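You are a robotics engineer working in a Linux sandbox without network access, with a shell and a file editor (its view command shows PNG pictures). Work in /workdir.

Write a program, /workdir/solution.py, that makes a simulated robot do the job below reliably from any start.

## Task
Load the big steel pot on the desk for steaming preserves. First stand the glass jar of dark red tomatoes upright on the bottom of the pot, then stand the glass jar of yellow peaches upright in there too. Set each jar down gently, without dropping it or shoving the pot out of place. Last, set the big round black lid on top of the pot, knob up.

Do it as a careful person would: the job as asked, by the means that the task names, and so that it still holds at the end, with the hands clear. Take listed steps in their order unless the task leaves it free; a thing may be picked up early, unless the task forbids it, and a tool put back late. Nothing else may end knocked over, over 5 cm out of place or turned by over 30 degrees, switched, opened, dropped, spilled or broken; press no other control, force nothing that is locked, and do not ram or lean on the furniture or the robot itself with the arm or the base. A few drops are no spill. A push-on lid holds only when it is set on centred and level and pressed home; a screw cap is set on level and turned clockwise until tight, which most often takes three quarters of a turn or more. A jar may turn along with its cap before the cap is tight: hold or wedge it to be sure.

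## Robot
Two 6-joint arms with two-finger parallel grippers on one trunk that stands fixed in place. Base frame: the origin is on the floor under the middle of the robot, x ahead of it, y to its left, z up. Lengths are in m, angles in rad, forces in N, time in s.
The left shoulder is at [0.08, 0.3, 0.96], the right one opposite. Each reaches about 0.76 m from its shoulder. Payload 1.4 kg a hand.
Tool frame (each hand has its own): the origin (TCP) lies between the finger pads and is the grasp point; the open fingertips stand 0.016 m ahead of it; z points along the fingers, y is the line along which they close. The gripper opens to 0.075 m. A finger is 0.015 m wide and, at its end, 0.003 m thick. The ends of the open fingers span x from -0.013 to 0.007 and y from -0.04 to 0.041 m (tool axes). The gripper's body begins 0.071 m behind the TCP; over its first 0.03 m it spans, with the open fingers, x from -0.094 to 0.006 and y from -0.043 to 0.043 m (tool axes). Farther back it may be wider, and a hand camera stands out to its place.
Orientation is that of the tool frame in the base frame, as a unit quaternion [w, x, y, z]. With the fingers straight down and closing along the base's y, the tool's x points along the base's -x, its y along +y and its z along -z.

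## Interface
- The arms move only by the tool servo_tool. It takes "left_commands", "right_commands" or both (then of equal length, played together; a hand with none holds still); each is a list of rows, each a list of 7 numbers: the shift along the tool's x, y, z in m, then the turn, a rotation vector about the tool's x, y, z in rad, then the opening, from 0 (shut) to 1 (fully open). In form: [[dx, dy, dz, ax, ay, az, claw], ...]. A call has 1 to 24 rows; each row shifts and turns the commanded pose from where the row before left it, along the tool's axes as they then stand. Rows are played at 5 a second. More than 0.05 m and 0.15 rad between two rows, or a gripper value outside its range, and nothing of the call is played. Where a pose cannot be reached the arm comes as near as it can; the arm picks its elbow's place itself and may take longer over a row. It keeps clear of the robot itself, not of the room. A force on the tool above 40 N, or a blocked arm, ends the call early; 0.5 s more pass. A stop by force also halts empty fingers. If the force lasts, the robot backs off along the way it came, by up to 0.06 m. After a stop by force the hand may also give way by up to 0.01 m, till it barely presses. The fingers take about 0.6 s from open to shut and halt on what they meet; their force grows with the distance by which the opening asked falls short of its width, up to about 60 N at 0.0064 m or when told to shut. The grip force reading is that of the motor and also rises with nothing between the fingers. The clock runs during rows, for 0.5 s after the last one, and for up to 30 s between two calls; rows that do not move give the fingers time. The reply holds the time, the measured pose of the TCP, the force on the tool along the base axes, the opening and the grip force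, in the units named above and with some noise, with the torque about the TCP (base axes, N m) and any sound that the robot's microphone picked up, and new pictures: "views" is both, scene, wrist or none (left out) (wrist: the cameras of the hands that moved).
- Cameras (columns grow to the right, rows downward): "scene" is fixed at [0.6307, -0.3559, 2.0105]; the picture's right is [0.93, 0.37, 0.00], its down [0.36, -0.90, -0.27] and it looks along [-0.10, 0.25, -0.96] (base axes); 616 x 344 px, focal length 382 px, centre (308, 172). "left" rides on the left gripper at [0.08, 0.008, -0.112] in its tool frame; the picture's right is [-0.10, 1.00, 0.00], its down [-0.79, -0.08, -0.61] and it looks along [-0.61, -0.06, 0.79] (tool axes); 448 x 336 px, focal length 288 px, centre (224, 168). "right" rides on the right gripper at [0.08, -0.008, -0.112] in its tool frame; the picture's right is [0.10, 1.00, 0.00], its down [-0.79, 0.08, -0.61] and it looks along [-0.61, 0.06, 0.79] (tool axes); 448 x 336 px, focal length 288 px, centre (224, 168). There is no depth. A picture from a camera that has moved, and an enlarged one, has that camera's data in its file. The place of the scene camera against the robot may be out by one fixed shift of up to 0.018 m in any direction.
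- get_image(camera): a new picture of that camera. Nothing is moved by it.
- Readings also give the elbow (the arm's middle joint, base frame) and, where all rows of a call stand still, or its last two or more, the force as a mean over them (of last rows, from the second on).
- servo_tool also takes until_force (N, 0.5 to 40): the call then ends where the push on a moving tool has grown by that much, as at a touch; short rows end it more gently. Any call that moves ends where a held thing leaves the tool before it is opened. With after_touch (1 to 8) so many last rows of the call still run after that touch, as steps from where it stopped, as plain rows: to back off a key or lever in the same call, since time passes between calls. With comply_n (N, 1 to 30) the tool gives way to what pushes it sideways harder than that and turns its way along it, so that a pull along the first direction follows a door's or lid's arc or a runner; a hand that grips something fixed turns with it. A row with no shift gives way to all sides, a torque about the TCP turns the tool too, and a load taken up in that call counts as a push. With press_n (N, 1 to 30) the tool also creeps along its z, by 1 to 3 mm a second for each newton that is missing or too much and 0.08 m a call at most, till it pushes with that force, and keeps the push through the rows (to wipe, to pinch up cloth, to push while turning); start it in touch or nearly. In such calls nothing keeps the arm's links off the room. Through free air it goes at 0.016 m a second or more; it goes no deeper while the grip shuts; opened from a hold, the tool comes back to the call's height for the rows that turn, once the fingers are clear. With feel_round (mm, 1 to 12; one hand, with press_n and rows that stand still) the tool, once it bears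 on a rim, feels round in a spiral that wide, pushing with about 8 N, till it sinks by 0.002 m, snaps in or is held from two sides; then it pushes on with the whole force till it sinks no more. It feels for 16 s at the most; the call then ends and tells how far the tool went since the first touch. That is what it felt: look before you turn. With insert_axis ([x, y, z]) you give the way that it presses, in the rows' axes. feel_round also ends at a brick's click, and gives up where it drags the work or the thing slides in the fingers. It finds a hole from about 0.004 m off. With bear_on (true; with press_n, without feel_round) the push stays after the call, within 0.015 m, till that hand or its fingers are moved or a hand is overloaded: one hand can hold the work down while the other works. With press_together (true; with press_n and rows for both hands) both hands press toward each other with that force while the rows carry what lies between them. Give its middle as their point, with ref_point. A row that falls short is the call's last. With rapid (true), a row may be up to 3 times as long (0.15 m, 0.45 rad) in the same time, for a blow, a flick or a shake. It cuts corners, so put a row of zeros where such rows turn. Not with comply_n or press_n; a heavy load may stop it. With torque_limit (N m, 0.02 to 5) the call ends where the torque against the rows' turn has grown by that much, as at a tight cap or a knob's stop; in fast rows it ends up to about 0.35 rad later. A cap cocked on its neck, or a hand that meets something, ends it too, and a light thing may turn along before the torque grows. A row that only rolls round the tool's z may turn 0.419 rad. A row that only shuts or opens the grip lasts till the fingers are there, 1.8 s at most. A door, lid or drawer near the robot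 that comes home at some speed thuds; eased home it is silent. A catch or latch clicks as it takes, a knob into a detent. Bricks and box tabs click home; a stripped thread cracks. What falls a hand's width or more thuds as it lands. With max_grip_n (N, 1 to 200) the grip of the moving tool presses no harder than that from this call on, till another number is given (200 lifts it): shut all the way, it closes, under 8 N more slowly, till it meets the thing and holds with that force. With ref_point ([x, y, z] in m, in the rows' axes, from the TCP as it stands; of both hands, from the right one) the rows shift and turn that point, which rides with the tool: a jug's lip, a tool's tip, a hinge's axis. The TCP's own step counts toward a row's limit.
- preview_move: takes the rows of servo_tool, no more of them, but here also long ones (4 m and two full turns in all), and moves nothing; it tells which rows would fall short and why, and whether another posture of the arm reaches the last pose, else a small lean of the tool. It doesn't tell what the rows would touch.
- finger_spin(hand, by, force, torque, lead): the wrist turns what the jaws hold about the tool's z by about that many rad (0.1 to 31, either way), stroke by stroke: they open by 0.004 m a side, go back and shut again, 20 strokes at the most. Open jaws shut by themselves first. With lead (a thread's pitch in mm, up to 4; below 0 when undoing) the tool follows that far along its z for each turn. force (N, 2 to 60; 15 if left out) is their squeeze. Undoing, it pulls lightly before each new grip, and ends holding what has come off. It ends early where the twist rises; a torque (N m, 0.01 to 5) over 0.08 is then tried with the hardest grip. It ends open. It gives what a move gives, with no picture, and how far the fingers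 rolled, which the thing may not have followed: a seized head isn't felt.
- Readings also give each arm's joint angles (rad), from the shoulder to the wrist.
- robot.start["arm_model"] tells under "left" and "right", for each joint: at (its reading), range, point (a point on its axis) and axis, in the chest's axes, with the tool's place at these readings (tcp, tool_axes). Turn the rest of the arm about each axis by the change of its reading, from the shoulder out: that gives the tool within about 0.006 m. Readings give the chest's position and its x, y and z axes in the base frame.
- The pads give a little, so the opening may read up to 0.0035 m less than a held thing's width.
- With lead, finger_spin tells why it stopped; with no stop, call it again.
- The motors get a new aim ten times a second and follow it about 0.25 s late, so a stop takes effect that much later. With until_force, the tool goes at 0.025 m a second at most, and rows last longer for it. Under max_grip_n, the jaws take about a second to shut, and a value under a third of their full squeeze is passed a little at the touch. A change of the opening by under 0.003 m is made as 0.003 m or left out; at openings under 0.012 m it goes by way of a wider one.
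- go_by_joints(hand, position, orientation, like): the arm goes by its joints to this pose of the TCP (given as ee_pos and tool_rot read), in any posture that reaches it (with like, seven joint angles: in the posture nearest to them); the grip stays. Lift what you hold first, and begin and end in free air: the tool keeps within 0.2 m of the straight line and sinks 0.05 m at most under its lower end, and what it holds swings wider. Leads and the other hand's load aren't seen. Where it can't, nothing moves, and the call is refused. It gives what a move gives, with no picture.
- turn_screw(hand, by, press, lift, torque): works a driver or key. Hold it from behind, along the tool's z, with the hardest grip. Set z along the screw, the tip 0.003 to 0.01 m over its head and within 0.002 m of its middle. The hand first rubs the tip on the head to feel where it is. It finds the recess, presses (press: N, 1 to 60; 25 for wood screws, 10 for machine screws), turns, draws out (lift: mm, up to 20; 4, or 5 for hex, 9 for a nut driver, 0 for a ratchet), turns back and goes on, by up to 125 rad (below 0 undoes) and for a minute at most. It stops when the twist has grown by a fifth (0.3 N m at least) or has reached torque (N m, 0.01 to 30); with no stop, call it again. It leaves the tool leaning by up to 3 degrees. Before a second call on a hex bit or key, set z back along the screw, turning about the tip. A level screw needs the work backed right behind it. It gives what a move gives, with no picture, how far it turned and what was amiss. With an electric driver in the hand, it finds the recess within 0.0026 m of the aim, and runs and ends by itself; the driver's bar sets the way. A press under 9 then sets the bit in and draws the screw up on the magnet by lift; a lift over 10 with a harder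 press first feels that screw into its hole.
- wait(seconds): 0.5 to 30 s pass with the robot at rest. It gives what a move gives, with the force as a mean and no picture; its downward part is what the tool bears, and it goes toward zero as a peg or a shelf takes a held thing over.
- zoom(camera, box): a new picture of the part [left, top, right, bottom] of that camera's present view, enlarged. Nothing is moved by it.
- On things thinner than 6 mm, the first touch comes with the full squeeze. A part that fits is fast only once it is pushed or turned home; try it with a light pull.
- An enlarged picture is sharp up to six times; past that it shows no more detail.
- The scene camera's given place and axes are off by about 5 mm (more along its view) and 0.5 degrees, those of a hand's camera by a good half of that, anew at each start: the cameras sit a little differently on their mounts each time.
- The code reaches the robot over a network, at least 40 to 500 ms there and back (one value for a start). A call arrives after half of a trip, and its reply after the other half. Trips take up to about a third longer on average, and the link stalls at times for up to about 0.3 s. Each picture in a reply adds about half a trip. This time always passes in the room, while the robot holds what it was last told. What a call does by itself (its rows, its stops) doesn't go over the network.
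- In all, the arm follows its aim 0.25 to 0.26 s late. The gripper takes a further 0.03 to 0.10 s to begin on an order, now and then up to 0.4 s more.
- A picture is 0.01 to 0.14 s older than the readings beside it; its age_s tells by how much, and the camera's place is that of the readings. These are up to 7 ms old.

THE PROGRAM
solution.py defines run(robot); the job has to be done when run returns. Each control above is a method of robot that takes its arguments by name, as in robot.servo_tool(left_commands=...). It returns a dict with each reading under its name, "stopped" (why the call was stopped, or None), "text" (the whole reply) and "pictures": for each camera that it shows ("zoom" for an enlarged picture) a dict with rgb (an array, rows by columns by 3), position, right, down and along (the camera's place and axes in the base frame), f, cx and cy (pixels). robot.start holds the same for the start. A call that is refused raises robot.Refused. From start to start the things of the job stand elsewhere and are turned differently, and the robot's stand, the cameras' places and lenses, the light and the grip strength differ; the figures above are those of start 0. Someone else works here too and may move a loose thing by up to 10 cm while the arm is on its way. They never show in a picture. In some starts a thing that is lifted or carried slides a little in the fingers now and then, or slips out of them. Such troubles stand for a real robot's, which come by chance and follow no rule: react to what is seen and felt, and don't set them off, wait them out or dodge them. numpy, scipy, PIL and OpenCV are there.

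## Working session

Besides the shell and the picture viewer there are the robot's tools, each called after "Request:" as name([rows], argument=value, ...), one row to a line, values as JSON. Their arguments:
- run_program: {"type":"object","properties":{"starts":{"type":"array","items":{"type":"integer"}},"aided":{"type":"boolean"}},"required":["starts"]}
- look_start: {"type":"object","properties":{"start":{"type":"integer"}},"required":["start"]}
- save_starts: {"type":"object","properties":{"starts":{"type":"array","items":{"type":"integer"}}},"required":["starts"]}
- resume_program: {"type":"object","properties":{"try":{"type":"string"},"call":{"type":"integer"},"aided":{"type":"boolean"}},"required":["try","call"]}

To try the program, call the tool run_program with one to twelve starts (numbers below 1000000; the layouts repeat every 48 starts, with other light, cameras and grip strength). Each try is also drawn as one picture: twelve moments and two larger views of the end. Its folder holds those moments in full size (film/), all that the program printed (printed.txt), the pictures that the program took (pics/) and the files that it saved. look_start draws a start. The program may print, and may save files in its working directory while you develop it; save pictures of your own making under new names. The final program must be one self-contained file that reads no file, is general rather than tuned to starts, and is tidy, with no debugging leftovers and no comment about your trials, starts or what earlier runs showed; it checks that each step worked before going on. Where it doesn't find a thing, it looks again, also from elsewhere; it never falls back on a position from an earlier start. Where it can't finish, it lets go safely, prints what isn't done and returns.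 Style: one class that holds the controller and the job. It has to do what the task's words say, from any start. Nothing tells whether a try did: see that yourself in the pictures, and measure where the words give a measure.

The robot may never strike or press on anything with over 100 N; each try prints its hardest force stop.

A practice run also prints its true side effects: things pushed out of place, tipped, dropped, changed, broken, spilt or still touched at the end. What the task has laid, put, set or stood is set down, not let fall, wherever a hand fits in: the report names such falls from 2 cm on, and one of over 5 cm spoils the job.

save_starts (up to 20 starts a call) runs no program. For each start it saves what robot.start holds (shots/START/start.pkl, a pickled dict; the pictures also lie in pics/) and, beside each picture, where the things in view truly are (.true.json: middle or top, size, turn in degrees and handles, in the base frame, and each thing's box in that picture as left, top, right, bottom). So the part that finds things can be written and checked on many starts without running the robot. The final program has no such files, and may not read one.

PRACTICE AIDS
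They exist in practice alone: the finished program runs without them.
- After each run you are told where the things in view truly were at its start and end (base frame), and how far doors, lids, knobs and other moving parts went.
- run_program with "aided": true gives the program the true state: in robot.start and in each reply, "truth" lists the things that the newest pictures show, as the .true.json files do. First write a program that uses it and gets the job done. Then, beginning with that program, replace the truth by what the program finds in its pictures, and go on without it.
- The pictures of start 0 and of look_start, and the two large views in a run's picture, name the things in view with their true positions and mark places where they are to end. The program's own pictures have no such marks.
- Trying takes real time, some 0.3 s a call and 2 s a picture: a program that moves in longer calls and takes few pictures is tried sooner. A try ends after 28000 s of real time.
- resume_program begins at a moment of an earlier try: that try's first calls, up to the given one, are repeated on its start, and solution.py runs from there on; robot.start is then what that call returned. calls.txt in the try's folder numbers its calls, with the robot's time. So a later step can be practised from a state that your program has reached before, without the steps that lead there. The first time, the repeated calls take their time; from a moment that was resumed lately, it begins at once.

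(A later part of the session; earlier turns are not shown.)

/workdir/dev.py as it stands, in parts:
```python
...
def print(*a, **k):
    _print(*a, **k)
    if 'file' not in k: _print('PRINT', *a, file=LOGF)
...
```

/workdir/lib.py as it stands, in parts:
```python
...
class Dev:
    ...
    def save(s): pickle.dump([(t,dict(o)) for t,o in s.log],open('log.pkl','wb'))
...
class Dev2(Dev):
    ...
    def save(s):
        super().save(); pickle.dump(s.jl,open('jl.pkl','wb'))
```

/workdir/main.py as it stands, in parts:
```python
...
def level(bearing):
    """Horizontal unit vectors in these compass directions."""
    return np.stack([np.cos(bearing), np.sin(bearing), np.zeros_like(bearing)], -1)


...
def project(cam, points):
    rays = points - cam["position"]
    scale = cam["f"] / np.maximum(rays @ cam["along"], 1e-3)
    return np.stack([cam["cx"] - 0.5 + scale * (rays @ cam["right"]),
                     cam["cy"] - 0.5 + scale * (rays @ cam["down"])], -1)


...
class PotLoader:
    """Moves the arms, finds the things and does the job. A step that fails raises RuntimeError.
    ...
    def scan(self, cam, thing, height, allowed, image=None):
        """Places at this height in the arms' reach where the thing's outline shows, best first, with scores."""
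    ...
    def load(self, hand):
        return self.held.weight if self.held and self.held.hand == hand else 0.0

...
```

```bash
cd /workdir && sed -n 460,914p solution.py
```

```text
    def way_in(self, grasp):
        """Poses from the travel height down to a grasp: over, far look and near look."""
        far = offset(grasp, back=0.08, up=0.05, tilt=np.maximum(LOOK_TILT, grasp[..., 4] - 0.35))
        return [offset(far, height=np.maximum(far[..., 2], TRAVEL)), far, offset(grasp, back=0.032, up=0.01)]

    def plan_grasp(self, hand, thing, place):
        """The grasp pose with most room for the hand. Returns it with that room, or -1 if out of reach."""
        point = place + self.shift[hand]
        turns, tilts = (values.ravel() for values in
                        np.meshgrid(np.linspace(-1.3, 1.3, 53), np.arange(thing.tilt, thing.most_tilt + 0.01, 0.08)))
        grasps = pose_at(point, bearing_of(point - BASE[hand]) + turns, tilts)
        room = clearance(hand, self.way_in(grasps) + [grasps], self.solids(hand, without=place))
        beyond = offset(grasps, back=-0.008)
        room[apart(reached(hand, beyond), beyond) > 0.001] = -1
        merit = np.minimum(room, 0.04) + 2 * np.minimum(room, 0.014)
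        best = np.argmax(merit - 0.012 * np.abs(turns - self.detour) - 0.1 * tilts)
        return grasps[best], room[best]

    def plan_lift(self, hand, thing, grasp, place, height):
        """Poses that lift a thing to this height, drifting away from whatever it might brush."""
        drifts = grid(np.zeros(3), [0.05, 0.05, 0], 0.0125)
        aside = offset(pose_at(grasp[:3] + drifts, grasp[3], grasp[4]), up=0.04)
        route = [np.broadcast_to(offset(grasp, up=0.02), aside.shape), aside, offset(aside, height=height)]
        room = clearance(hand, route[1:], self.solids(hand, without=place), thing)
        best = np.argmax(np.minimum(room, 0.035) - 0.2 * np.linalg.norm(drifts, axis=1))
        return [poses[best] for poses in route]

    def plan_spot(self, hand):
        """Where and how to stand the held jar in the pot, so that it and the next one have most room."""
        middle = self.pot + self.shift[hand]
        bearing = bearing_of(middle - BASE[hand])

        def spots_of(out, aside, turn, lean):
            points = middle + np.outer(out, level(bearing)) + np.outer(aside, level(bearing + np.pi / 2))
            points += (POT.floor + JAR.height - POT.height) * UP
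            return pose_at(points, bearing + turn, self.held.grasp[4] + lean)

        def crowding(choices):
            solids, rooms = [solid for solid in self.solids(hand) if apart(solid[0], middle) < 0.17], []
            for choice in choices.reshape(-1, 4, choices.shape[-1]):
                spots = spots_of(*choice)
                room = clearance(hand, [offset(spots, up=up) for up in (0.255, 0.19, 0.13, 0.065, 0)], solids, JAR)
                rooms.append(room - 3 * apart(reached(hand, spots), spots) - 0.03 * np.abs(choice[3]))
                solids.append((spots[:, :3], -1, JAR.radius - 0.002, DESK, spots[0, 2] + JAR.top))
            return -np.min(rooms, 0) - 0.1 * np.mean(rooms, 0)

        ranges = [(-0.03, 0.08), (0.02, 0.09), (0.0, 1.0), (-0.08, 0.1),
                  (-0.03, 0.08), (-0.09, -0.01), (-1.0, 0.0), (-0.08, 0.1)][4 * len(self.loaded):]
        best = differential_evolution(crowding, ranges, popsize=10, maxiter=80, tol=0.002, seed=0, polish=False,
                                      vectorized=True, updating="deferred")
        if best.fun > 0:
            raise RuntimeError("there is no room for the hand in the pot")
        return spots_of(*best.x[:4, None])[0]

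    def lid_pose(self, hand, place):
        """The pose that holds the knob at this place, or as near to it as the arm reaches."""
        point = place + self.shift[hand]
        return reached(hand, pose_at(point, bearing_of(point - BASE[hand]), LID.tilt))

    def plan_lid(self):
        """The hand to move the lid next, and a stopover on the desk if neither can take it to the pot.

        A hand that does not reach the pot's middle may leave the lid on the rim for the other.
        """
        seat = self.seat()
        short = {hand: round(apart(self.lid_pose(hand, seat), seat + self.shift[hand]), 3) for hand in BASE}
        able = [hand for hand in BASE if self.plan_grasp(hand, LID, self.lid)[1] > 0.01]
        if not able:
            raise RuntimeError("neither hand can get at the lid")
        hand = min(able, key=short.get)
        other = min(BASE, key=short.get)
        if hand == other or short[hand] < 0.085 or self.lid_on_pot():
            return hand, None
        way = (self.pot - self.lid) * [1, 1, 0]
        places = grid(self.lid + way / 4, [0.25, 0.25, 0], 0.01)
        nearest = self.lid + np.clip((places - self.lid) @ way / (way @ way), 0, 1)[:, None] * way
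        places = places[(apart(places, nearest) < 0.1) & (apart(places, self.pot) > 0.36)]
        place = places[np.maximum(apart(places, BASE[other]), apart(places, BASE[hand])).argmin()]
        usable = all(apart(self.lid_pose(arm, place), place + self.shift[arm]) < 0.001 for arm in BASE)
        return hand, place if usable and apart(place, self.lid) > 0.02 else None

    # ------------------------------------------------------------ handling

    def approach(self, hand, thing, place):
        """Bring the hand before a thing and look at it. Returns the view and the grasp that it shows."""
        grasp, room = self.plan_grasp(hand, thing, place)
        if room < -0.01:
            raise RuntimeError("there is no free way to the thing")
        over, far, _ = self.way_in(grasp)
        self.move(hand, over)
        self.way_out[hand] = [over]
        self.move(hand, far)
        self.way_out[hand] = [far, over]
        cam = self.hand_view(hand)
        point, support = self.sight(cam, thing, grasp[:3], 0.04, 0.05)
        if support < 0.42 or apart(point, grasp) > 0.045 or self.has_moved(thing, place):
            raise RuntimeError("the thing is not where it was seen")
        return SimpleNamespace(thing=thing, place=place, cam=cam, grasp=pose_at(point, *grasp[3:]))

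    def take(self, hand, target, high=True):
        """Close in on the thing that the hand is looking at, grip it and lift it."""
        thing, grasp = target.thing, target.grasp
        for _ in range(3):
            near = self.way_in(grasp)[2]
            self.move(hand, near, pace=0.015)
            point, support = self.sight(self.hand_view(hand), thing, grasp[:3], 0.007, 0.0005)
            if support < 0.3:
                raise RuntimeError("the thing is no longer before the hand")
            grasp = pose_at(point, *grasp[3:])
            if abs((point - self.pose(hand)[:3]) @ level(grasp[3] + np.pi / 2)) < 0.002:
                break
        for arm, shift in self.shift.items():
            self.shift[arm] = np.where([True, True, arm == hand], point - target.place, shift)
        self.way_out[hand].insert(0, near)
        grasp = offset(grasp, back=0.002)
        self.move(hand, grasp, pace=0.008)
        if np.linalg.norm(self.pose(hand)[:3] - grasp[:3]) > 0.003:
            self.move(hand, grasp)
        self.grip(hand, 0.0)
        if abs(self.reading[f"{hand}_gripper_width"] - thing.width) > 0.005:
            raise RuntimeError("the fingers did not close on the thing")
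        top = RIM + self.shift[hand][2] + thing.height + 0.04 if high else grasp[2] + 0.04
        route = self.plan_lift(hand, thing, grasp, target.place, top)
        self.held = SimpleNamespace(hand=hand, thing=thing, weight=0.0, grasp=grasp, route=route)
        self.jars = [jar for jar in self.jars if jar is not target.place]
        self.move(hand, offset(grasp, up=0.004), weight=thing.weight)
        self.move(hand, *route[:2], pace=0.012)
        self.weigh(hand)
        self.way_out[hand] = []
        self.move(hand, route[2], pace=0.022)

    def weigh(self, hand):
        """Correct the borne weight by how far the arm has sagged under it."""
        compliance = (forward(hand, self.joints(hand)).levers ** 2 / STIFFNESS).sum()
        self.move(hand, self.aim[hand], weight=self.held.weight - np.clip(self.lag(hand) / compliance, -2, 2))

    def lower(self, hand, spot):
        """Lower the held thing until it touches, and hand its weight over."""
        self.move(hand, offset(spot, up=0.035), pace=0.018)
        lag = max(self.lag(hand), 0)
        self.move(hand, offset(spot, up=0.014), pace=0.005)
        for height in np.arange(0.007, -0.04, -0.007):
            self.move(hand, offset(spot, up=height), pace=0.005)
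            if self.lag(hand) - lag > 0.008:
                break
        else:
            raise RuntimeError("nothing is felt under the held thing")
        self.move(hand, offset(self.pose(hand), up=-0.004), weight=0.0)
        self.move(hand, self.pose(hand))

    def release(self, hand):
        self.note_empty(hand)
        self.grip(hand, 1.0)

    def note_empty(self, hand):
        """Note that the hand holds nothing any more, and where from the pot's middle it let go."""
        self.held = None
        self.let_go = self.pose(hand)[:3] - self.shift[hand] - self.pot

    def put_back(self):
        """Return the held thing to where it was taken."""
        hand, grasp, route = self.held.hand, self.held.grasp, self.held.route
        self.move(hand, self.aim[hand], weight=max(self.held.weight, self.held.thing.weight))
        if not self.way_out[hand]:
            self.move(hand, offset(self.aim[hand], height=route[2][2]), route[2], route[1], pace=0.02)
        self.lower(hand, grasp)
        self.release(hand)
        self.leave(hand, self.aim[hand])

    def leave(self, hand, grasp):
        self.way_out[hand] = self.way_in(grasp)[::-1]

    def park(self, hand, bearing=None, tilt=0.6):
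        """Open the empty hand, draw it clear of everything and hold it beside the robot."""
        bearing = PARK_BEARING[hand] if bearing is None else bearing
        rest = offset(pose_at(BASE[hand] + 0.32 * level(bearing), bearing, tilt), height=TRAVEL)
        if self.opening[hand] < 1:
            self.grip(hand, 1.0)
        way_out, self.way_out[hand] = self.way_out[hand], []
        for pose in way_out:
            if pose[2] > self.aim[hand][2]:
                self.move(hand, pose, pace=0.02)
        if self.aim[hand][4] < 0.2:
            point = self.aim[hand][:3]
            raised = pose_at(point + 0.1 * UP, bearing_of(point - BASE[hand]), 0.0)
            self.move(hand, raised, offset(raised, height=TRAVEL, tilt=tilt))
        self.move(hand, offset(self.aim[hand], height=max(TRAVEL, self.aim[hand][2])), rest)

    # ------------------------------------------------------------ looking

    def picture(self, camera):
        return dict(self.robot.get_image(camera=camera)["pictures"][camera], fixed=camera == "scene")

    def hand_view(self, hand):
        """A picture from the open hand, with the camera's place corrected by where the fingertips show."""
        cam = self.picture(hand)
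        point, axes = self.tool(hand)

        def fingers(centre, lean=None):
            return np.concatenate([spread_along(cam, centre, edge @ axes.T, 24)
                                   for edge in (FINGER_EDGE[::-1], FINGER_EDGE * [1, -1, 1])], 1)

        seen, support = fit(cam, channel(cam, FINGERS.colour), FINGERS, fingers, point, 0.006, 0.003)
        if support > 0.93 * self.mount[hand][0]:
            self.mount[hand] = (max(support, self.mount[hand][0]), (seen - point) @ axes)
        return dict(cam, position=cam["position"] - axes @ self.mount[hand][1])

    def look_for(self, name, see):
        """Look with the scene camera, again with the arms elsewhere, and then round with the hands."""
        if see(self.picture("scene")):
            return
        for hand, bearings in SWEEP_BEARINGS.items():
            try:
                for bearing in bearings:
                    self.park(hand, bearing, tilt=0.4)
                    if see(self.picture("scene")):
                        return
                for bearing in bearings[::-1]:
                    self.park(hand, bearing, tilt=0.4)
                    cam = self.hand_view(hand)
                    if see(dict(cam, position=cam["position"] - self.shift[hand])):
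                        return
            finally:
                self.park(hand)
        raise RuntimeError(f"{name} is nowhere to be seen")

    def image_of(self, cam, thing):
        """The picture in the colour in which this thing stands out."""
        image = channel(cam, thing.colour)
        if thing is JAR and cam["fixed"]:
            light = channel(cam, LIGHT)
            return image + 0.4 * np.maximum(light - np.float32(np.percentile(light, 70)), 0)
        if thing is JAR:
            return np.minimum(image, np.float32(np.percentile(image, 35) + 0.2))
        return image

    def sight(self, cam, thing, guess, across, along, image=None):
        """The thing's place near the guess, and the share of its outline that shows there."""
        parts = thing.parts[-1:] if cam["fixed"] else thing.parts
        image = self.image_of(cam, thing) if image is None else image
        point, support = fit(cam, image, thing, lambda *state: outline(cam, parts, *state),
                             guess, across, along, 1e-4 if cam["fixed"] else 0.03)
        if cam["fixed"]:
            ray = point - cam["position"]
            point = point + ray * (guess[2] - point[2]) / ray[2]
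        return point, support

    def scan(self, cam, thing, height, allowed, image=None):
        """Places at this height in the arms' reach where the thing's outline shows, best first, with scores."""
        step = 0.003 if thing is JAR else 0.005
        places = grid(np.array([0.57, -0.15, height]), [0.32, 0.66, 0 if cam["fixed"] else 0.02], [step, step, 0.01])
        pixels = project(cam, places)
        places = places[allowed(places) & (pixels > 0).all(1) & (pixels < cam["rgb"].shape[1::-1]).all(1)]
        if not len(places):
            return []
        middle = places.mean(0)
        blur = max(0.8, 0.6 * step * cam["f"] / np.linalg.norm(middle - cam["position"]))
        image = self.image_of(cam, thing) if image is None else image
        shape = outline(cam, [(40, thing.parts[-1][1])], middle)
        scores = edge_scores(cam, image, thing, shape, places, blur)
        found = []
        for _ in range(3):
            place = places[scores.argmax()]
            found.append((np.r_[place[:2], height], scores.max()))
            scores[apart(places, place) < 0.06] = -1
        return found

    def enlarged(self, thing, place):
        """An enlarged scene picture of the thing at this place."""
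        cam = self.robot.start["pictures"]["scene"]
        pixels = project(cam, place + 1.25 * thing.radius * level(np.linspace(0, 2 * np.pi, 24)))
        size = cam["rgb"].shape[1::-1]
        box = np.r_[np.clip(pixels.min(0) - 8, 0, size), np.clip(pixels.max(0) + 8, 0, size)]
        return dict(self.robot.zoom(camera="scene", box=[int(edge) for edge in box])["pictures"]["zoom"], fixed=True)

    def closer_look(self, thing, place, cam=None):
        """The thing's place from an enlarged scene picture, or None if it does not show there."""
        point, support = self.sight(cam or self.enlarged(thing, place), thing, place, 0.025, 0.03)
        return point if support > 0.3 else None

    def see_pot(self, cam, lid=None):
        """Update the pot's place if its rim shows, leaving out what a lid over it covers."""
        image = self.image_of(cam, POT)
        if lid is not None:
            edge = lid - LID.height * UP + (LID.radius + 0.012) * level(np.linspace(0, 2 * np.pi, 48))
            cv2.fillConvexPoly(image, project(cam, edge).round().astype(np.int32), np.nan)
        near = lambda places: apart(places, self.pot) < 0.14 if self.pot is not None else places[:, 1] < 0.3
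        place, score = (self.scan(cam, POT, RIM, near, image) or [(None, 0)])[0]
        if score < POT.least_score:
            return False
        if self.pot is None or apart(place, self.pot) > 0.008:
            exact = None
            if cam["fixed"] and lid is None:
                cam = self.enlarged(POT, place)
                exact = self.closer_look(POT, place, cam)
            self.pot = place if exact is None else exact
            self.see_handles(cam)
        return True

    def see_handles(self, cam):
        """Update the directions in which the pot's handles stand out: all round if they do not show clearly."""
        image = self.image_of(cam, POT)
        bearings = np.linspace(0, 2 * np.pi, 120, endpoint=False)
        lengths = np.linspace(-0.04, 0.04, 13)[:, None, None]
        bars = self.pot + POT.handle_height * UP + lengths * level(bearings + np.pi / 2)
        inner, bar, outer = (sample(image, project(cam, bars + (POT.handle_reach + step) * level(bearings)))
                             for step in (-0.011, 0, 0.011))
        scores = np.tile(np.nan_to_num(np.minimum(2 * bar - inner - outer, 0.3)).mean(0).reshape(2, -1).sum(0), 2)
        self.handles = bearings[(scores == scores.max())] if scores.max() > 0.12 else bearings[::10]

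    def pot_moved(self, lid=None):
        before = self.pot
        self.see_pot(self.picture("scene"), lid)
        return apart(self.pot, before) > 0.008

    def see_jars(self, cam, besides):
        """Update the places of the jars on the desk. True if one shows besides the given ones."""
        free = lambda places: (apart(places, self.pot) > 0.18) & (apart(places, BASE["right"]) < 0.78)
        self.jars = [place for place, score in self.scan(cam, JAR, DESK + JAR.height, free) if score > JAR.least_score]
        return any(all(apart(jar, other) > 0.04 for other in besides) for jar in self.jars)

    def see_new_jar_in_pot(self, cam):
        """Note one more jar if its cap shows level and at full height in the pot, where the hand let go."""
        def free(places):
            inside = apart(places, self.pot) < POT.radius - JAR.radius + 0.005
            near = apart(places, self.pot + self.let_go) < 0.06
            return np.all([inside, near] + [apart(places, self.pot + other) > 0.06 for other in self.loaded], 0)

        # The pot's bottom glints like a cap in the glare, so here only gold counts.
        image = channel(cam, GOLD) if cam["fixed"] else None
        for place, score in self.scan(cam, JAR, DESK + POT.floor + JAR.height, free, image)[:1]:
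            if score > JAR.least_score:
                self.loaded.append(place - self.pot)
                self.let_go = None
                return True
        return False

    def see_lid(self, cam):
        """Update the lid's place if it shows on the desk or, once it may have been moved, on the pot."""
        beside = lambda places: (apart(places, self.pot) > 0.2) & (np.abs(places[:, 0] - 0.6) < 0.2)
        found = [place for place, score in self.scan(cam, LID, DESK + LID.height, beside) if score > LID.least_score]
        if not found and self.lid is not None:
            above = lambda places: apart(places, self.pot) < 0.14
            found = [place for place, score in self.scan(cam, LID, RIM + LID.height, above) if score > 0.2]
        if found:
            exact = self.closer_look(LID, found[0]) if cam["fixed"] else None
            self.lid = found[0] if exact is None else exact
        return bool(found)

    def has_moved(self, thing, place):
        """Whether the scene camera shows the thing at a new place on the desk near this one."""
        if place[2] > RIM:
            return False
        nearby = lambda places: apart(places, place) < 0.075
        return any(score > thing.least_score and apart(found, place) > 0.012
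                   for found, score in self.scan(self.picture("scene"), thing, place[2], nearby)[:1])

    def contents(self, jar):
        """What the jar before the hand holds, told by the hue under its cap."""
        toward = level(bearing_of(jar.cam["position"] - jar.grasp[:3]))
        axes = np.array([toward, np.cross(UP, toward), UP])
        body = grid(jar.grasp[:3] + [0.033, 0, -0.075] @ axes, [0, 0.024, 0.04], 0.003, axes)
        gold, warm = (np.nan_to_num(sample(image, project(jar.cam, body)) - np.percentile(image, 35))
                      for image in (channel(jar.cam, GOLD), channel(jar.cam, WARM)))
        if not warm.any():
            raise RuntimeError("the jar's contents do not show")
        return "tomatoes" if gold @ warm < 0.045 * (warm @ warm) else "peaches"

    # ------------------------------------------------------------ moving

    def tool(self, hand):
        w, x, y, z = self.reading[f"{hand}_tool_rot"]
        return np.array(self.reading[f"{hand}_ee_pos"]), Rotation.from_quat([x, y, z, w]).as_matrix()

    def pose(self, hand):
        point, axes = self.tool(hand)
        heading = bearing_of(np.cross(axes[:, 1], UP))
        return pose_at(point, heading, np.arctan2(axes[:, 2] @ level(heading), -axes[2, 2]))

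    def joints(self, hand):
        return inverse(hand, *self.tool(hand), stretch=1.0)

    def lag(self, hand):
        """How far the hand stands above its aim."""
        return self.pose(hand)[2] - self.aim[hand][2]

    def load(self, hand):
        return self.held.weight if self.held and self.held.hand == hand else 0.0

    def move(self, hand, *poses, pace=0.035, weight=None):
        """Go through the poses at up to `pace` metres a row, changing the borne weight to `weight`."""
        for pose in poses:
            start, borne = self.aim[hand], self.load(hand)
            change = 0.0 if weight is None else weight - borne
            way = between(hand, start, pose, np.linspace(0, 1, 9))
            length = np.linalg.norm(np.diff(way[:, :3], axis=0), axis=1).sum()
            rows = 1.5 * max(length / pace, np.linalg.norm(pose[3:] - start[3:]) / 0.11, abs(change))
            if len(poses) > 1 and rows < 0.05:
                continue
            legs = int(rows // 22) + 1
            for leg, end in enumerate(between(hand, start, pose, np.arange(1, legs + 1) / legs), 1):
                self.glide(hand, end, int(rows / legs) + 2, borne + change * leg / legs)

    def glide(self, hand, pose, count, weight):
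        """One smooth leg. The commands lead the wanted joints by what load and friction will hold back."""
        shares = np.linspace(0, 1, count + 1)
        shares = shares ** 2 * (3 - 2 * shares)
        path = posture(hand, between(hand, self.aim[hand], pose, shares))
        now = self.joints(hand)
        path += np.outer(1 - shares, now - path[0])
        weights = self.load(hand) + (weight - self.load(hand)) * shares
        lifts = weights[:, None] * forward(hand, path).levers / STIFFNESS
        drag = self.command[hand] - now - lifts[0]
        if not self.held:
            drag = np.clip(drag, -1.5 * FRICTION, 1.5 * FRICTION)
            self.command[hand] = now + drag
        commands = []
        for step, joints, lift in zip(np.diff(path, axis=0), path[1:], lifts[1:]):
            drag = np.clip(drag + np.clip(4 * step, -0.012, 0.012), -FRICTION, FRICTION)
            commands.append(joints + lift + drag)
        self.play(hand, commands)
        self.aim[hand] = pose
        if self.held and self.held.hand == hand:
            self.held.weight = weight
        if np.linalg.norm(self.pose(hand)[:3] - reached(hand, pose)[:3]) > 0.03 + 0.01 * np.ptp(weights):
            self.aim[hand] = self.pose(hand)
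            raise RuntimeError("the arm is held up")

    def grip(self, hand, opening):
        self.opening[hand] = opening
        self.play(hand, [self.command[hand]])

    def play(self, hand, commands):
        """Send joint commands as rows of tool steps, and check that they ran with the load still held."""
        frames = forward(hand, np.array([self.command[hand], *commands]))
        axes = frames.axes[:-1]
        shifts = np.einsum("kij,ki->kj", axes, np.diff(frames.point, axis=0))
        turns = Rotation.from_matrix(np.swapaxes(axes, 1, 2) @ frames.axes[1:]).as_rotvec()
        rows = np.c_[shifts, turns, np.full(len(axes), self.opening[hand])]
        self.reading = self.robot.servo_tool(**{f"{hand}_commands": rows.tolist()})
        self.command[hand] = commands[-1]
        trouble = self.reading["stopped"]
        if self.held and self.held.hand == hand:
            if self.reading[f"{hand}_gripper_width"] < self.held.thing.width - 0.012:
                self.note_empty(hand)
                trouble = "the load slipped out of the fingers"
        if trouble:
            joints = self.joints(hand)
            self.command[hand] = joints + self.load(hand) * forward(hand, joints).levers / STIFFNESS
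            self.aim[hand] = self.pose(hand)
            raise RuntimeError(trouble)


def run(robot):
    PotLoader(robot).run()
```

Request:
run_program(starts=[2016,2020,2025,2028,2032,2036,2040,2044,2048,2052,2056,2060], aided=false)

```text
start 2016: the program ran to its end; ended at 277 s after 162 calls; force stops 0; side effects: none; picture: runs/024_start2016/film.png
truly, at the start (base frame, m): preserving jar middle [0.546, -0.457, 0.82], turned -123.0 degrees; stock pot top [0.629, -0.057, 0.759], turned 93.0 degrees; preserving jar middle [0.6, -0.301, 0.82], turned -18.0 degrees; stock pot lid middle [0.599, 0.32, 0.787], turned -107.0 degrees; steel stock pot middle [0.629, -0.057, 0.865], turned 93.0 degrees
truly, at the end (base frame, m): stock pot lid middle [0.629, -0.058, 1.007], turned -143.0 degrees; steel stock pot middle [0.629, -0.057, 0.865], turned 93.0 degrees; filament printer door middle [0.545, 0.817, 1.099], turned to 0.0 degrees (shut 0.0, open 100.0)
truly, parts that move: filament printer door turns from 0 (shut) to 100 (open) degrees: 0 at the start, 0 to 0 on the way, 0 at the end
Done.

start 2020: the program ran to its end; ended at 213 s after 128 calls; force stops 0; side effects: none; picture: runs/024_start2020/film.png
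truly, at the start (base frame, m): preserving jar middle [0.489, -0.378, 0.82], turned -106.0 degrees; stock pot top [0.55, -0.13, 0.759], turned 0.0 degrees; preserving jar middle [0.612, -0.382, 0.82], turned -50.0 degrees; stock pot lid middle [0.529, 0.261, 0.787], turned -105.0 degrees; steel stock pot middle [0.55, -0.13, 0.865], turned 0.0 degrees
truly, at the end (base frame, m): stock pot lid middle [0.547, -0.127, 1.007], turned -144.0 degrees; steel stock pot middle [0.55, -0.13, 0.865], turned 0.0 degrees
Trouble: the thing is not where it was seen.
Done.

start 2025: the program ran to its end; ended at 303 s after 152 calls; force stops 0; side effects: none; picture: runs/024_start2025/film.png
truly, at the start (base frame, m): preserving jar middle [0.536, -0.528, 0.82], turned -108.0 degrees; stock pot top [0.679, -0.136, 0.759], turned -2.0 degrees; preserving jar middle [0.664, -0.49, 0.82], turned -132.0 degrees; stock pot lid middle [0.631, 0.255, 0.787], turned -5.0 degrees; steel stock pot middle [0.679, -0.136, 0.865], turned -2.0 degrees
truly, at the end (base frame, m): stock pot lid middle [0.681, -0.137, 1.007], turned -42.0 degrees; steel stock pot middle [0.679, -0.136, 0.865], turned -2.0 degrees
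truly, parts that move: filament printer door turns from 0 (shut) to 100 (open) degrees: 0 at the start, 0 to 0 on the way, 0 at the end
Done.

start 2028: the program ran to its end; ended at 291 s after 154 calls; force stops 0; side effects: none; picture: runs/024_start2028/film.png
truly, at the start (base frame, m): preserving jar middle [0.47, -0.497, 0.82], turned -6.0 degrees; stock pot top [0.62, -0.193, 0.759], turned -5.0 degrees; preserving jar middle [0.659, -0.584, 0.82], turned 134.0 degrees; stock pot lid middle [0.59, 0.203, 0.787], turned 7.0 degrees; steel stock pot middle [0.62, -0.193, 0.865], turned -5.0 degrees
truly, at the end (base frame, m): stock pot lid middle [0.622, -0.196, 1.007], turned -38.0 degrees; steel stock pot middle [0.62, -0.193, 0.865], turned -5.0 degrees
truly, parts that move: filament printer start button slides from 0 (shut) to 5 (open) mm: -0 at the start, -0 to -0 on the way, -0 at the end; filament printer door turns from 0 (shut) to 100 (open) degrees: 0 at the start, 0 to 0 on the way, 0 at the end
Done.

start 2032: the program ran to its end; ended at 204 s after 121 calls; force stops 0; side effects: none; picture: runs/024_start2032/film.png
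truly, at the start (base frame, m): preserving jar middle [0.439, -0.472, 0.82], turned -96.0 degrees; stock pot top [0.607, -0.25, 0.759], turned 96.0 degrees; preserving jar middle [0.61, -0.526, 0.82], turned -99.0 degrees; stock pot lid middle [0.548, 0.176, 0.787], turned -154.0 degrees; steel stock pot middle [0.607, -0.25, 0.865], turned 96.0 degrees
truly, at the end (base frame, m): stock pot lid middle [0.607, -0.255, 1.007], turned 165.0 degrees; steel stock pot middle [0.607, -0.25, 0.865], turned 96.0 degrees
truly, parts that move: filament printer door turns from 0 (shut) to 100 (open) degrees: 0 at the start, 0 to 0 on the way, 0 at the end; filament printer start button slides from 0 (shut) to 5 (open) mm: -0 at the start, -0 to -0 on the way, -0 at the end
Done.

start 2036: the program ran to its end; ended at 243 s after 148 calls; force stops 0; side effects: none; picture: runs/024_start2036/film.png
truly, at the start (base frame, m): preserving jar middle [0.415, -0.433, 0.82], turned -94.0 degrees; stock pot top [0.614, -0.11, 0.759], turned 78.0 degrees; preserving jar middle [0.593, -0.379, 0.82], turned 126.0 degrees; stock pot lid middle [0.504, 0.25, 0.787], turned 7.0 degrees; steel stock pot middle [0.614, -0.11, 0.865], turned 78.0 degrees
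truly, at the end (base frame, m): stock pot lid middle [0.617, -0.112, 1.007], turned -8.0 degrees; steel stock pot middle [0.614, -0.11, 0.865], turned 78.0 degrees; filament printer door middle [0.545, 0.817, 1.099], turned to 0.0 degrees (shut 0.0, open 100.0)
truly, parts that move: filament printer door turns from 0 (shut) to 100 (open) degrees: 0 at the start, 0 to 0 on the way, 0 at the end
Done.

start 2040: the program ran to its end; ended at 251 s after 122 calls; force stops 0; side effects: none; picture: runs/024_start2040/film.png
truly, at the start (base frame, m): preserving jar middle [0.419, -0.486, 0.82], turned 115.0 degrees; stock pot top [0.52, -0.166, 0.759], turned 177.0 degrees; preserving jar middle [0.566, -0.595, 0.82], turned -26.0 degrees; stock pot lid middle [0.544, 0.234, 0.787], turned -81.0 degrees; steel stock pot middle [0.52, -0.166, 0.865], turned 177.0 degrees; filament spool middle [0.745, 0.474, 0.996], turned 0.0 degrees; paper towel roll middle [0.81, 0.375, 0.895], turned 0.0 degrees
truly, at the end (base frame, m): stock pot lid middle [0.52, -0.167, 1.007], turned -121.0 degrees; steel stock pot middle [0.52, -0.166, 0.865], turned 177.0 degrees; filament spool middle [0.745, 0.474, 0.996], turned 0.0 degrees
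Trouble: the thing is not where it was seen.
Done.

start 2044: the program ran to its end; ended at 313 s after 158 calls; force stops 0; side effects: none; picture: runs/024_start2044/film.png
truly, at the start (base frame, m): preserving jar middle [0.417, -0.489, 0.82], turned -110.0 degrees; stock pot top [0.579, -0.163, 0.759], turned 76.0 degrees; preserving jar middle [0.613, -0.456, 0.82], turned -20.0 degrees; stock pot lid middle [0.576, 0.273, 0.787], turned -107.0 degrees; steel stock pot middle [0.579, -0.163, 0.865], turned 76.0 degrees
truly, at the end (base frame, m): stock pot lid middle [0.581, -0.167, 1.007], turned -148.0 degrees; steel stock pot middle [0.579, -0.163, 0.865], turned 76.0 degrees
Done.

start 2048: the program ran to its end; ended at 262 s after 159 calls; force stops 0; side effects: none; picture: runs/024_start2048/film.png
truly, at the start (base frame, m): preserving jar middle [0.423, -0.541, 0.82], turned 134.0 degrees; stock pot top [0.523, -0.234, 0.759], turned 92.0 degrees; preserving jar middle [0.585, -0.45, 0.82], turned 167.0 degrees; stock pot lid middle [0.627, 0.178, 0.787], turned -178.0 degrees; steel stock pot middle [0.523, -0.234, 0.865], turned 92.0 degrees; filament spool middle [0.795, 0.474, 0.996], turned 0.0 degrees
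truly, at the end (base frame, m): stock pot lid middle [0.524, -0.237, 1.007], turned 144.0 degrees; steel stock pot middle [0.523, -0.234, 0.865], turned 92.0 degrees
Done.

start 2052: the program ran to its end; ended at 264 s after 164 calls; force stops 0; side effects: none; picture: runs/024_start2052/film.png
truly, at the start (base frame, m): preserving jar middle [0.49, -0.403, 0.82], turned 51.0 degrees; stock pot top [0.597, -0.153, 0.759], turned 80.0 degrees; preserving jar middle [0.657, -0.446, 0.82], turned 70.0 degrees; stock pot lid middle [0.593, 0.23, 0.787], turned -7.0 degrees; steel stock pot middle [0.597, -0.153, 0.865], turned 80.0 degrees
truly, at the end (base frame, m): stock pot lid middle [0.598, -0.155, 1.007], turned -47.0 degrees; steel stock pot middle [0.597, -0.153, 0.865], turned 80.0 degrees
Done.

start 2056: the program ran to its end; ended at 229 s after 120 calls; force stops 0; side effects: none; picture: runs/024_start2056/film.png
truly, at the start (base frame, m): preserving jar middle [0.46, -0.403, 0.82], turned 110.0 degrees; stock pot top [0.61, -0.1, 0.759], turned 30.0 degrees; preserving jar middle [0.593, -0.441, 0.82], turned 58.0 degrees; stock pot lid middle [0.505, 0.327, 0.787], turned -80.0 degrees; steel stock pot middle [0.61, -0.1, 0.865], turned 30.0 degrees
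truly, at the end (base frame, m): stock pot lid middle [0.607, -0.098, 1.007], turned -120.0 degrees; steel stock pot middle [0.61, -0.1, 0.865], turned 30.0 degrees
Done.

start 2060: the program ran to its end; ended at 336 s after 155 calls; force stops 0; side effects: none; picture: runs/024_start2060/film.png
truly, at the start (base frame, m): preserving jar middle [0.56, -0.42, 0.82], turned 4.0 degrees; stock pot top [0.657, -0.176, 0.759], turned -82.0 degrees; preserving jar middle [0.676, -0.471, 0.82], turned -151.0 degrees; stock pot lid middle [0.615, 0.241, 0.787], turned -87.0 degrees; steel stock pot middle [0.657, -0.176, 0.865], turned -82.0 degrees
truly, at the end (base frame, m): stock pot lid middle [0.66, -0.175, 1.007], turned -130.0 degrees; steel stock pot middle [0.657, -0.176, 0.865], turned -82.0 degrees
truly, parts that move: filament printer door turns from 0 (shut) to 100 (open) degrees: 0 at the start, 0 to 0 on the way, 0 at the end
Trouble: the thing is not where it was seen.
Done.
```

View /workdir/runs/024_start2025/film.png

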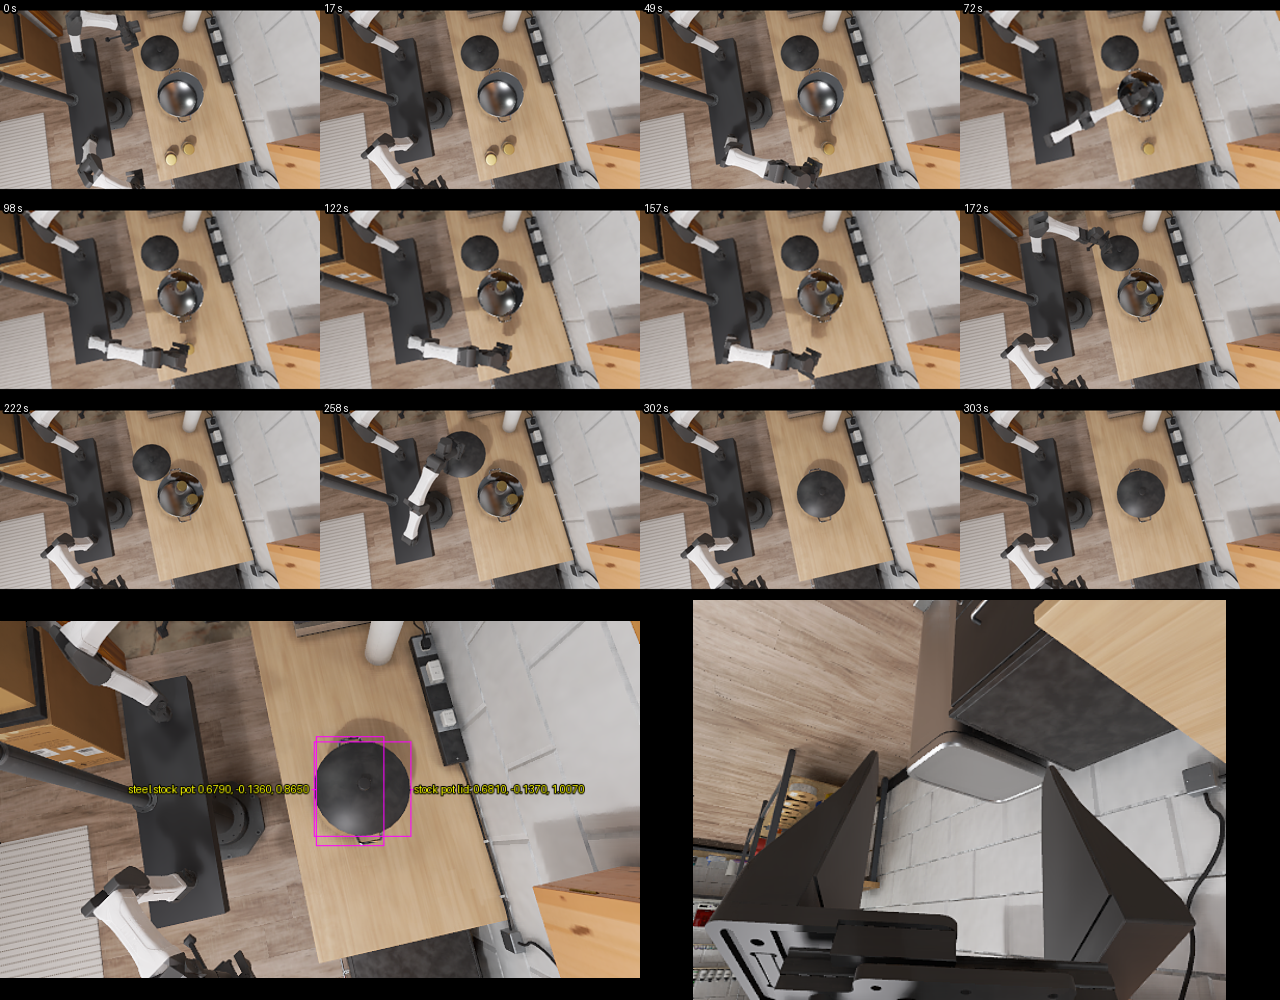

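```bash
cd /workdir && ls runs/024_start2025 runs/024_start2025/pics runs/024_start2025/film && cat mont.py && head -60 runs/024_start2025/calls.txt
```

```text
runs/024_start2025:
calls.txt
film
film.png
pics
printed.txt
solution.py

runs/024_start2025/film:
00_0s.png
01_17s.png
02_49s.png
03_72s.png
04_98s.png
05_122s.png
06_157s.png
07_172s.png
08_222s.png
09_258s.png
10_302s.png
11_303s.png

runs/024_start2025/pics:
000_left.json
000_left.png
000_right.json
000_right.png
000_scene.json
000_scene.png
009_scene.json
009_scene.png
010_zoom.json
010_zoom.png
011_scene.json
011_scene.png
015_right.json
015_right.png
016_scene.json
016_scene.png
018_right.json
018_right.png
020_right.json
020_right.png
023_right.json
023_right.png
033_scene.json
033_scene.png
037_scene.json
037_scene.png
053_scene.json
053_scene.png
054_scene.json
054_scene.png
055_scene.json
055_scene.png
059_right.json
059_right.png
060_scene.json
060_scene.png
062_right.json
062_right.png
073_scene.json
073_scene.png
077_scene.json
077_scene.png
092_scene.json
092_scene.png
093_scene.json
093_scene.png
094_zoom.json
094_zoom.png
095_scene.json
095_scene.png
098_left.json
098_left.png
099_scene.json
099_scene.png
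101_left.json
101_left.png
128_scene.json
128_scene.png
129_zoom.json
129_zoom.png
130_scene.json
130_scene.png
135_right.json
135_right.png
136_scene.json
136_scene.png
138_right.json
138_right.png
140_right.json
140_right.png
149_scene.json
149_scene.png
152_zoom.json
152_zoom.png
153_scene.json
153_scene.png
155_zoom.json
155_zoom.png
156_scene.json
156_scene.png
158_zoom.json
158_zoom.png
159_scene.json
159_scene.png
170_zoom.json
170_zoom.png
176_scene.json
176_scene.png
177_zoom.json
177_zoom.png
178_scene.json
178_scene.png
import sys
from PIL import Image
def mont(files,cols,out,scale=1):
    ims=[Image.open(f).convert('RGB') if isinstance(f,str) else f for f in files]
    ims=[i.resize((int(i.width*scale),int(i.height*scale)),Image.LANCZOS) for i in ims]
    w=max(i.width for i in ims);h=max(i.height for i in ims)
    M=Image.new('RGB',(w*cols,h*((len(ims)+cols-1)//cols)))
    for k,i in enumerate(ims): M.paste(i,(k%cols*w,k//cols*h))
    M.save(out)
if __name__=='__main__':
    mont(sys.argv[3:],int(sys.argv[1]),'/tmp/m.png',float(sys.argv[2]))
1 2.0 s servo_tool
2 4.9 s servo_tool
3 7.5 s servo_tool
4 11.4 s servo_tool
5 14.3 s servo_tool
6 15.7 s servo_tool
7 16.1 s get_image
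8 16.8 s zoom
9 17.4 s get_image
10 21.3 s servo_tool
11 24.0 s servo_tool
12 24.3 s get_image
13 25.2 s get_image
14 27.6 s servo_tool
15 28.0 s get_image
16 29.5 s servo_tool
17 29.8 s get_image
18 31.3 s servo_tool
19 31.6 s get_image
20 34.1 s servo_tool
21 35.8 s servo_tool
22 39.3 s servo_tool
23 41.0 s servo_tool
24 42.6 s servo_tool
25 44.0 s servo_tool
26 48.3 s servo_tool
27 48.6 s get_image
28 56.5 s servo_tool
29 61.2 s servo_tool
30 61.6 s get_image
31 66.6 s servo_tool
32 69.1 s servo_tool
33 70.7 s servo_tool
34 72.4 s servo_tool
35 75.9 s servo_tool
36 77.1 s servo_tool
37 78.2 s servo_tool
38 80.2 s servo_tool
39 82.7 s servo_tool
40 87.2 s servo_tool
41 91.7 s servo_tool
42 92.0 s get_image
43 92.5 s get_image
44 93.1 s get_image
45 98.2 s servo_tool
46 100.7 s servo_tool
47 101.0 s get_image
48 101.8 s get_image
49 104.4 s servo_tool
50 104.8 s get_image
51 107.4 s servo_tool
52 109.2 s servo_tool
53 112.7 s servo_tool
54 114.4 s servo_tool
55 116.0 s servo_tool
56 117.5 s servo_tool
57 121.8 s servo_tool
58 122.1 s get_image
59 126.3 s servo_tool
60 130.2 s servo_tool
```

```bash
cd /workdir && cat > chk.py <<'EOF'
"""Per try: hand view of each jar last looked at before a grasp, the pot before the lid, the end."""
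import sys, glob, json, os, re
import numpy as np
from PIL import Image, ImageDraw
import main
def cam_of(p):
    j=json.load(open(p[:-4]+'.json'))
    return j
run=sys.argv[1]
dirs=sorted(glob.glob(f'runs/{run}_start*'))
print(json.load(open(dirs[0]+'/pics/000_scene.json')))
print(open(dirs[0]+'/calls.txt').read()[-300:])
EOF
python chk.py 024; cat runs/024_start2020/printed.txt
```

```text
{'position': [0.4437, -0.1645, 2.0508], 'right': [0.8177, -0.5756, 0.0], 'down': [-0.5703, -0.8101, -0.1357], 'along': [0.0781, 0.111, -0.9908], 'f': 321.1, 'cx': 308.0, 'cy': 172.0, 'age_s': 0.054}
9 259.1 s servo_tool
150 259.2 s zoom
151 260.7 s servo_tool
152 260.9 s zoom
153 262.4 s servo_tool
154 263.9 s servo_tool
155 265.4 s servo_tool
156 267.3 s servo_tool
157 268.4 s servo_tool
158 272.1 s servo_tool
159 275.9 s servo_tool
160 276.1 s get_image
161 276.5 s zoom
162 276.9 s get_image

Trouble: the thing is not where it was seen.
Done.
```

```bash
cd /workdir && cat > chk.py <<'EOF'
"""Per try: the far hand view of the first and the last jar taken, the pot after each jar, and the end."""
import sys, glob, json, os
import numpy as np
from PIL import Image, ImageDraw
import main
run=sys.argv[1]
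dirs=sorted(glob.glob(f'runs/{run}_start*'))
def load(p):
    j=json.load(open(p[:-4]+'.json'))
    cam={k:(np.array(v) if isinstance(v,list) else v) for k,v in j.items()}
    cam['rgb']=np.array(Image.open(p).convert('RGB')); cam['fixed']=True
    return cam
class R: pass
S=150
rows=[]
for d in dirs:
    pics=sorted(glob.glob(d+'/pics/*.png'))
    pics=[p for p in pics if not os.path.basename(p).startswith('000')]
    kind=lambda p:os.path.basename(p)[4:-4]
    num=lambda p:int(os.path.basename(p)[:3])
    sc=[p for p in pics if kind(p)=='scene']
    cam=load(sc[0])
    L=main.PotLoader.__new__(main.PotLoader)
    pot=L.scan(cam,main.POT,main.RIM,lambda pl:pl[:,1]<0.3)[0][0]
    px=main.project(cam,pot+0.2*main.level(np.linspace(0,6.3,24))-0.05*main.UP)
    box=tuple(np.r_[px.min(0),px.max(0)].round().astype(int))
    crop=lambda p:Image.open(p).convert('RGB').crop(box).resize((S,S),Image.LANCZOS)
    # the scene pictures right after a long gap without pictures are those after a set-down
    zooms=[p for p in pics if kind(p)=='zoom']
    lidlook=zooms[1]
    before=[p for p in pics if num(p)<num(lidlook)]
    gaps=[(num(b)-num(a),b) for a,b in zip(before,before[1:]) if kind(b)=='scene' and kind(a)=='scene']
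    downs=sorted([b for g,b in gaps if g>=11],key=num)
    tiles=[]
    for dn in downs[:2]:
        rs=[p for p in before if kind(p)=='right' and num(p)<num(dn)]
        far=[a for a,b in zip(before,before[1:]) if kind(a)=='right' and kind(b)=='scene' and num(b)==num(a)+1 and num(a)<num(dn)][-1]
        tiles+= [Image.open(far).convert('RGB').crop((74,20,374,320)).resize((S,S),Image.LANCZOS),crop(dn)]
    tiles.append(crop(sc[-1]))
    im=Image.new('RGB',(5*S,S))
    for k,t in enumerate(tiles): im.paste(t,(k*S,0))
    ImageDraw.Draw(im).text((2,2),d.split('start')[1]+f' n={len(downs)}',fill=(0,255,255))
    rows.append(im)
M=Image.new('RGB',(10*S+10,S*((len(rows)+1)//2)))
for k,r in enumerate(rows): M.paste(r,(k%2*(5*S+10),k//2*S))
M.save('/tmp/m.png')
EOF
python chk.py 024
```

```text
(no output)
```

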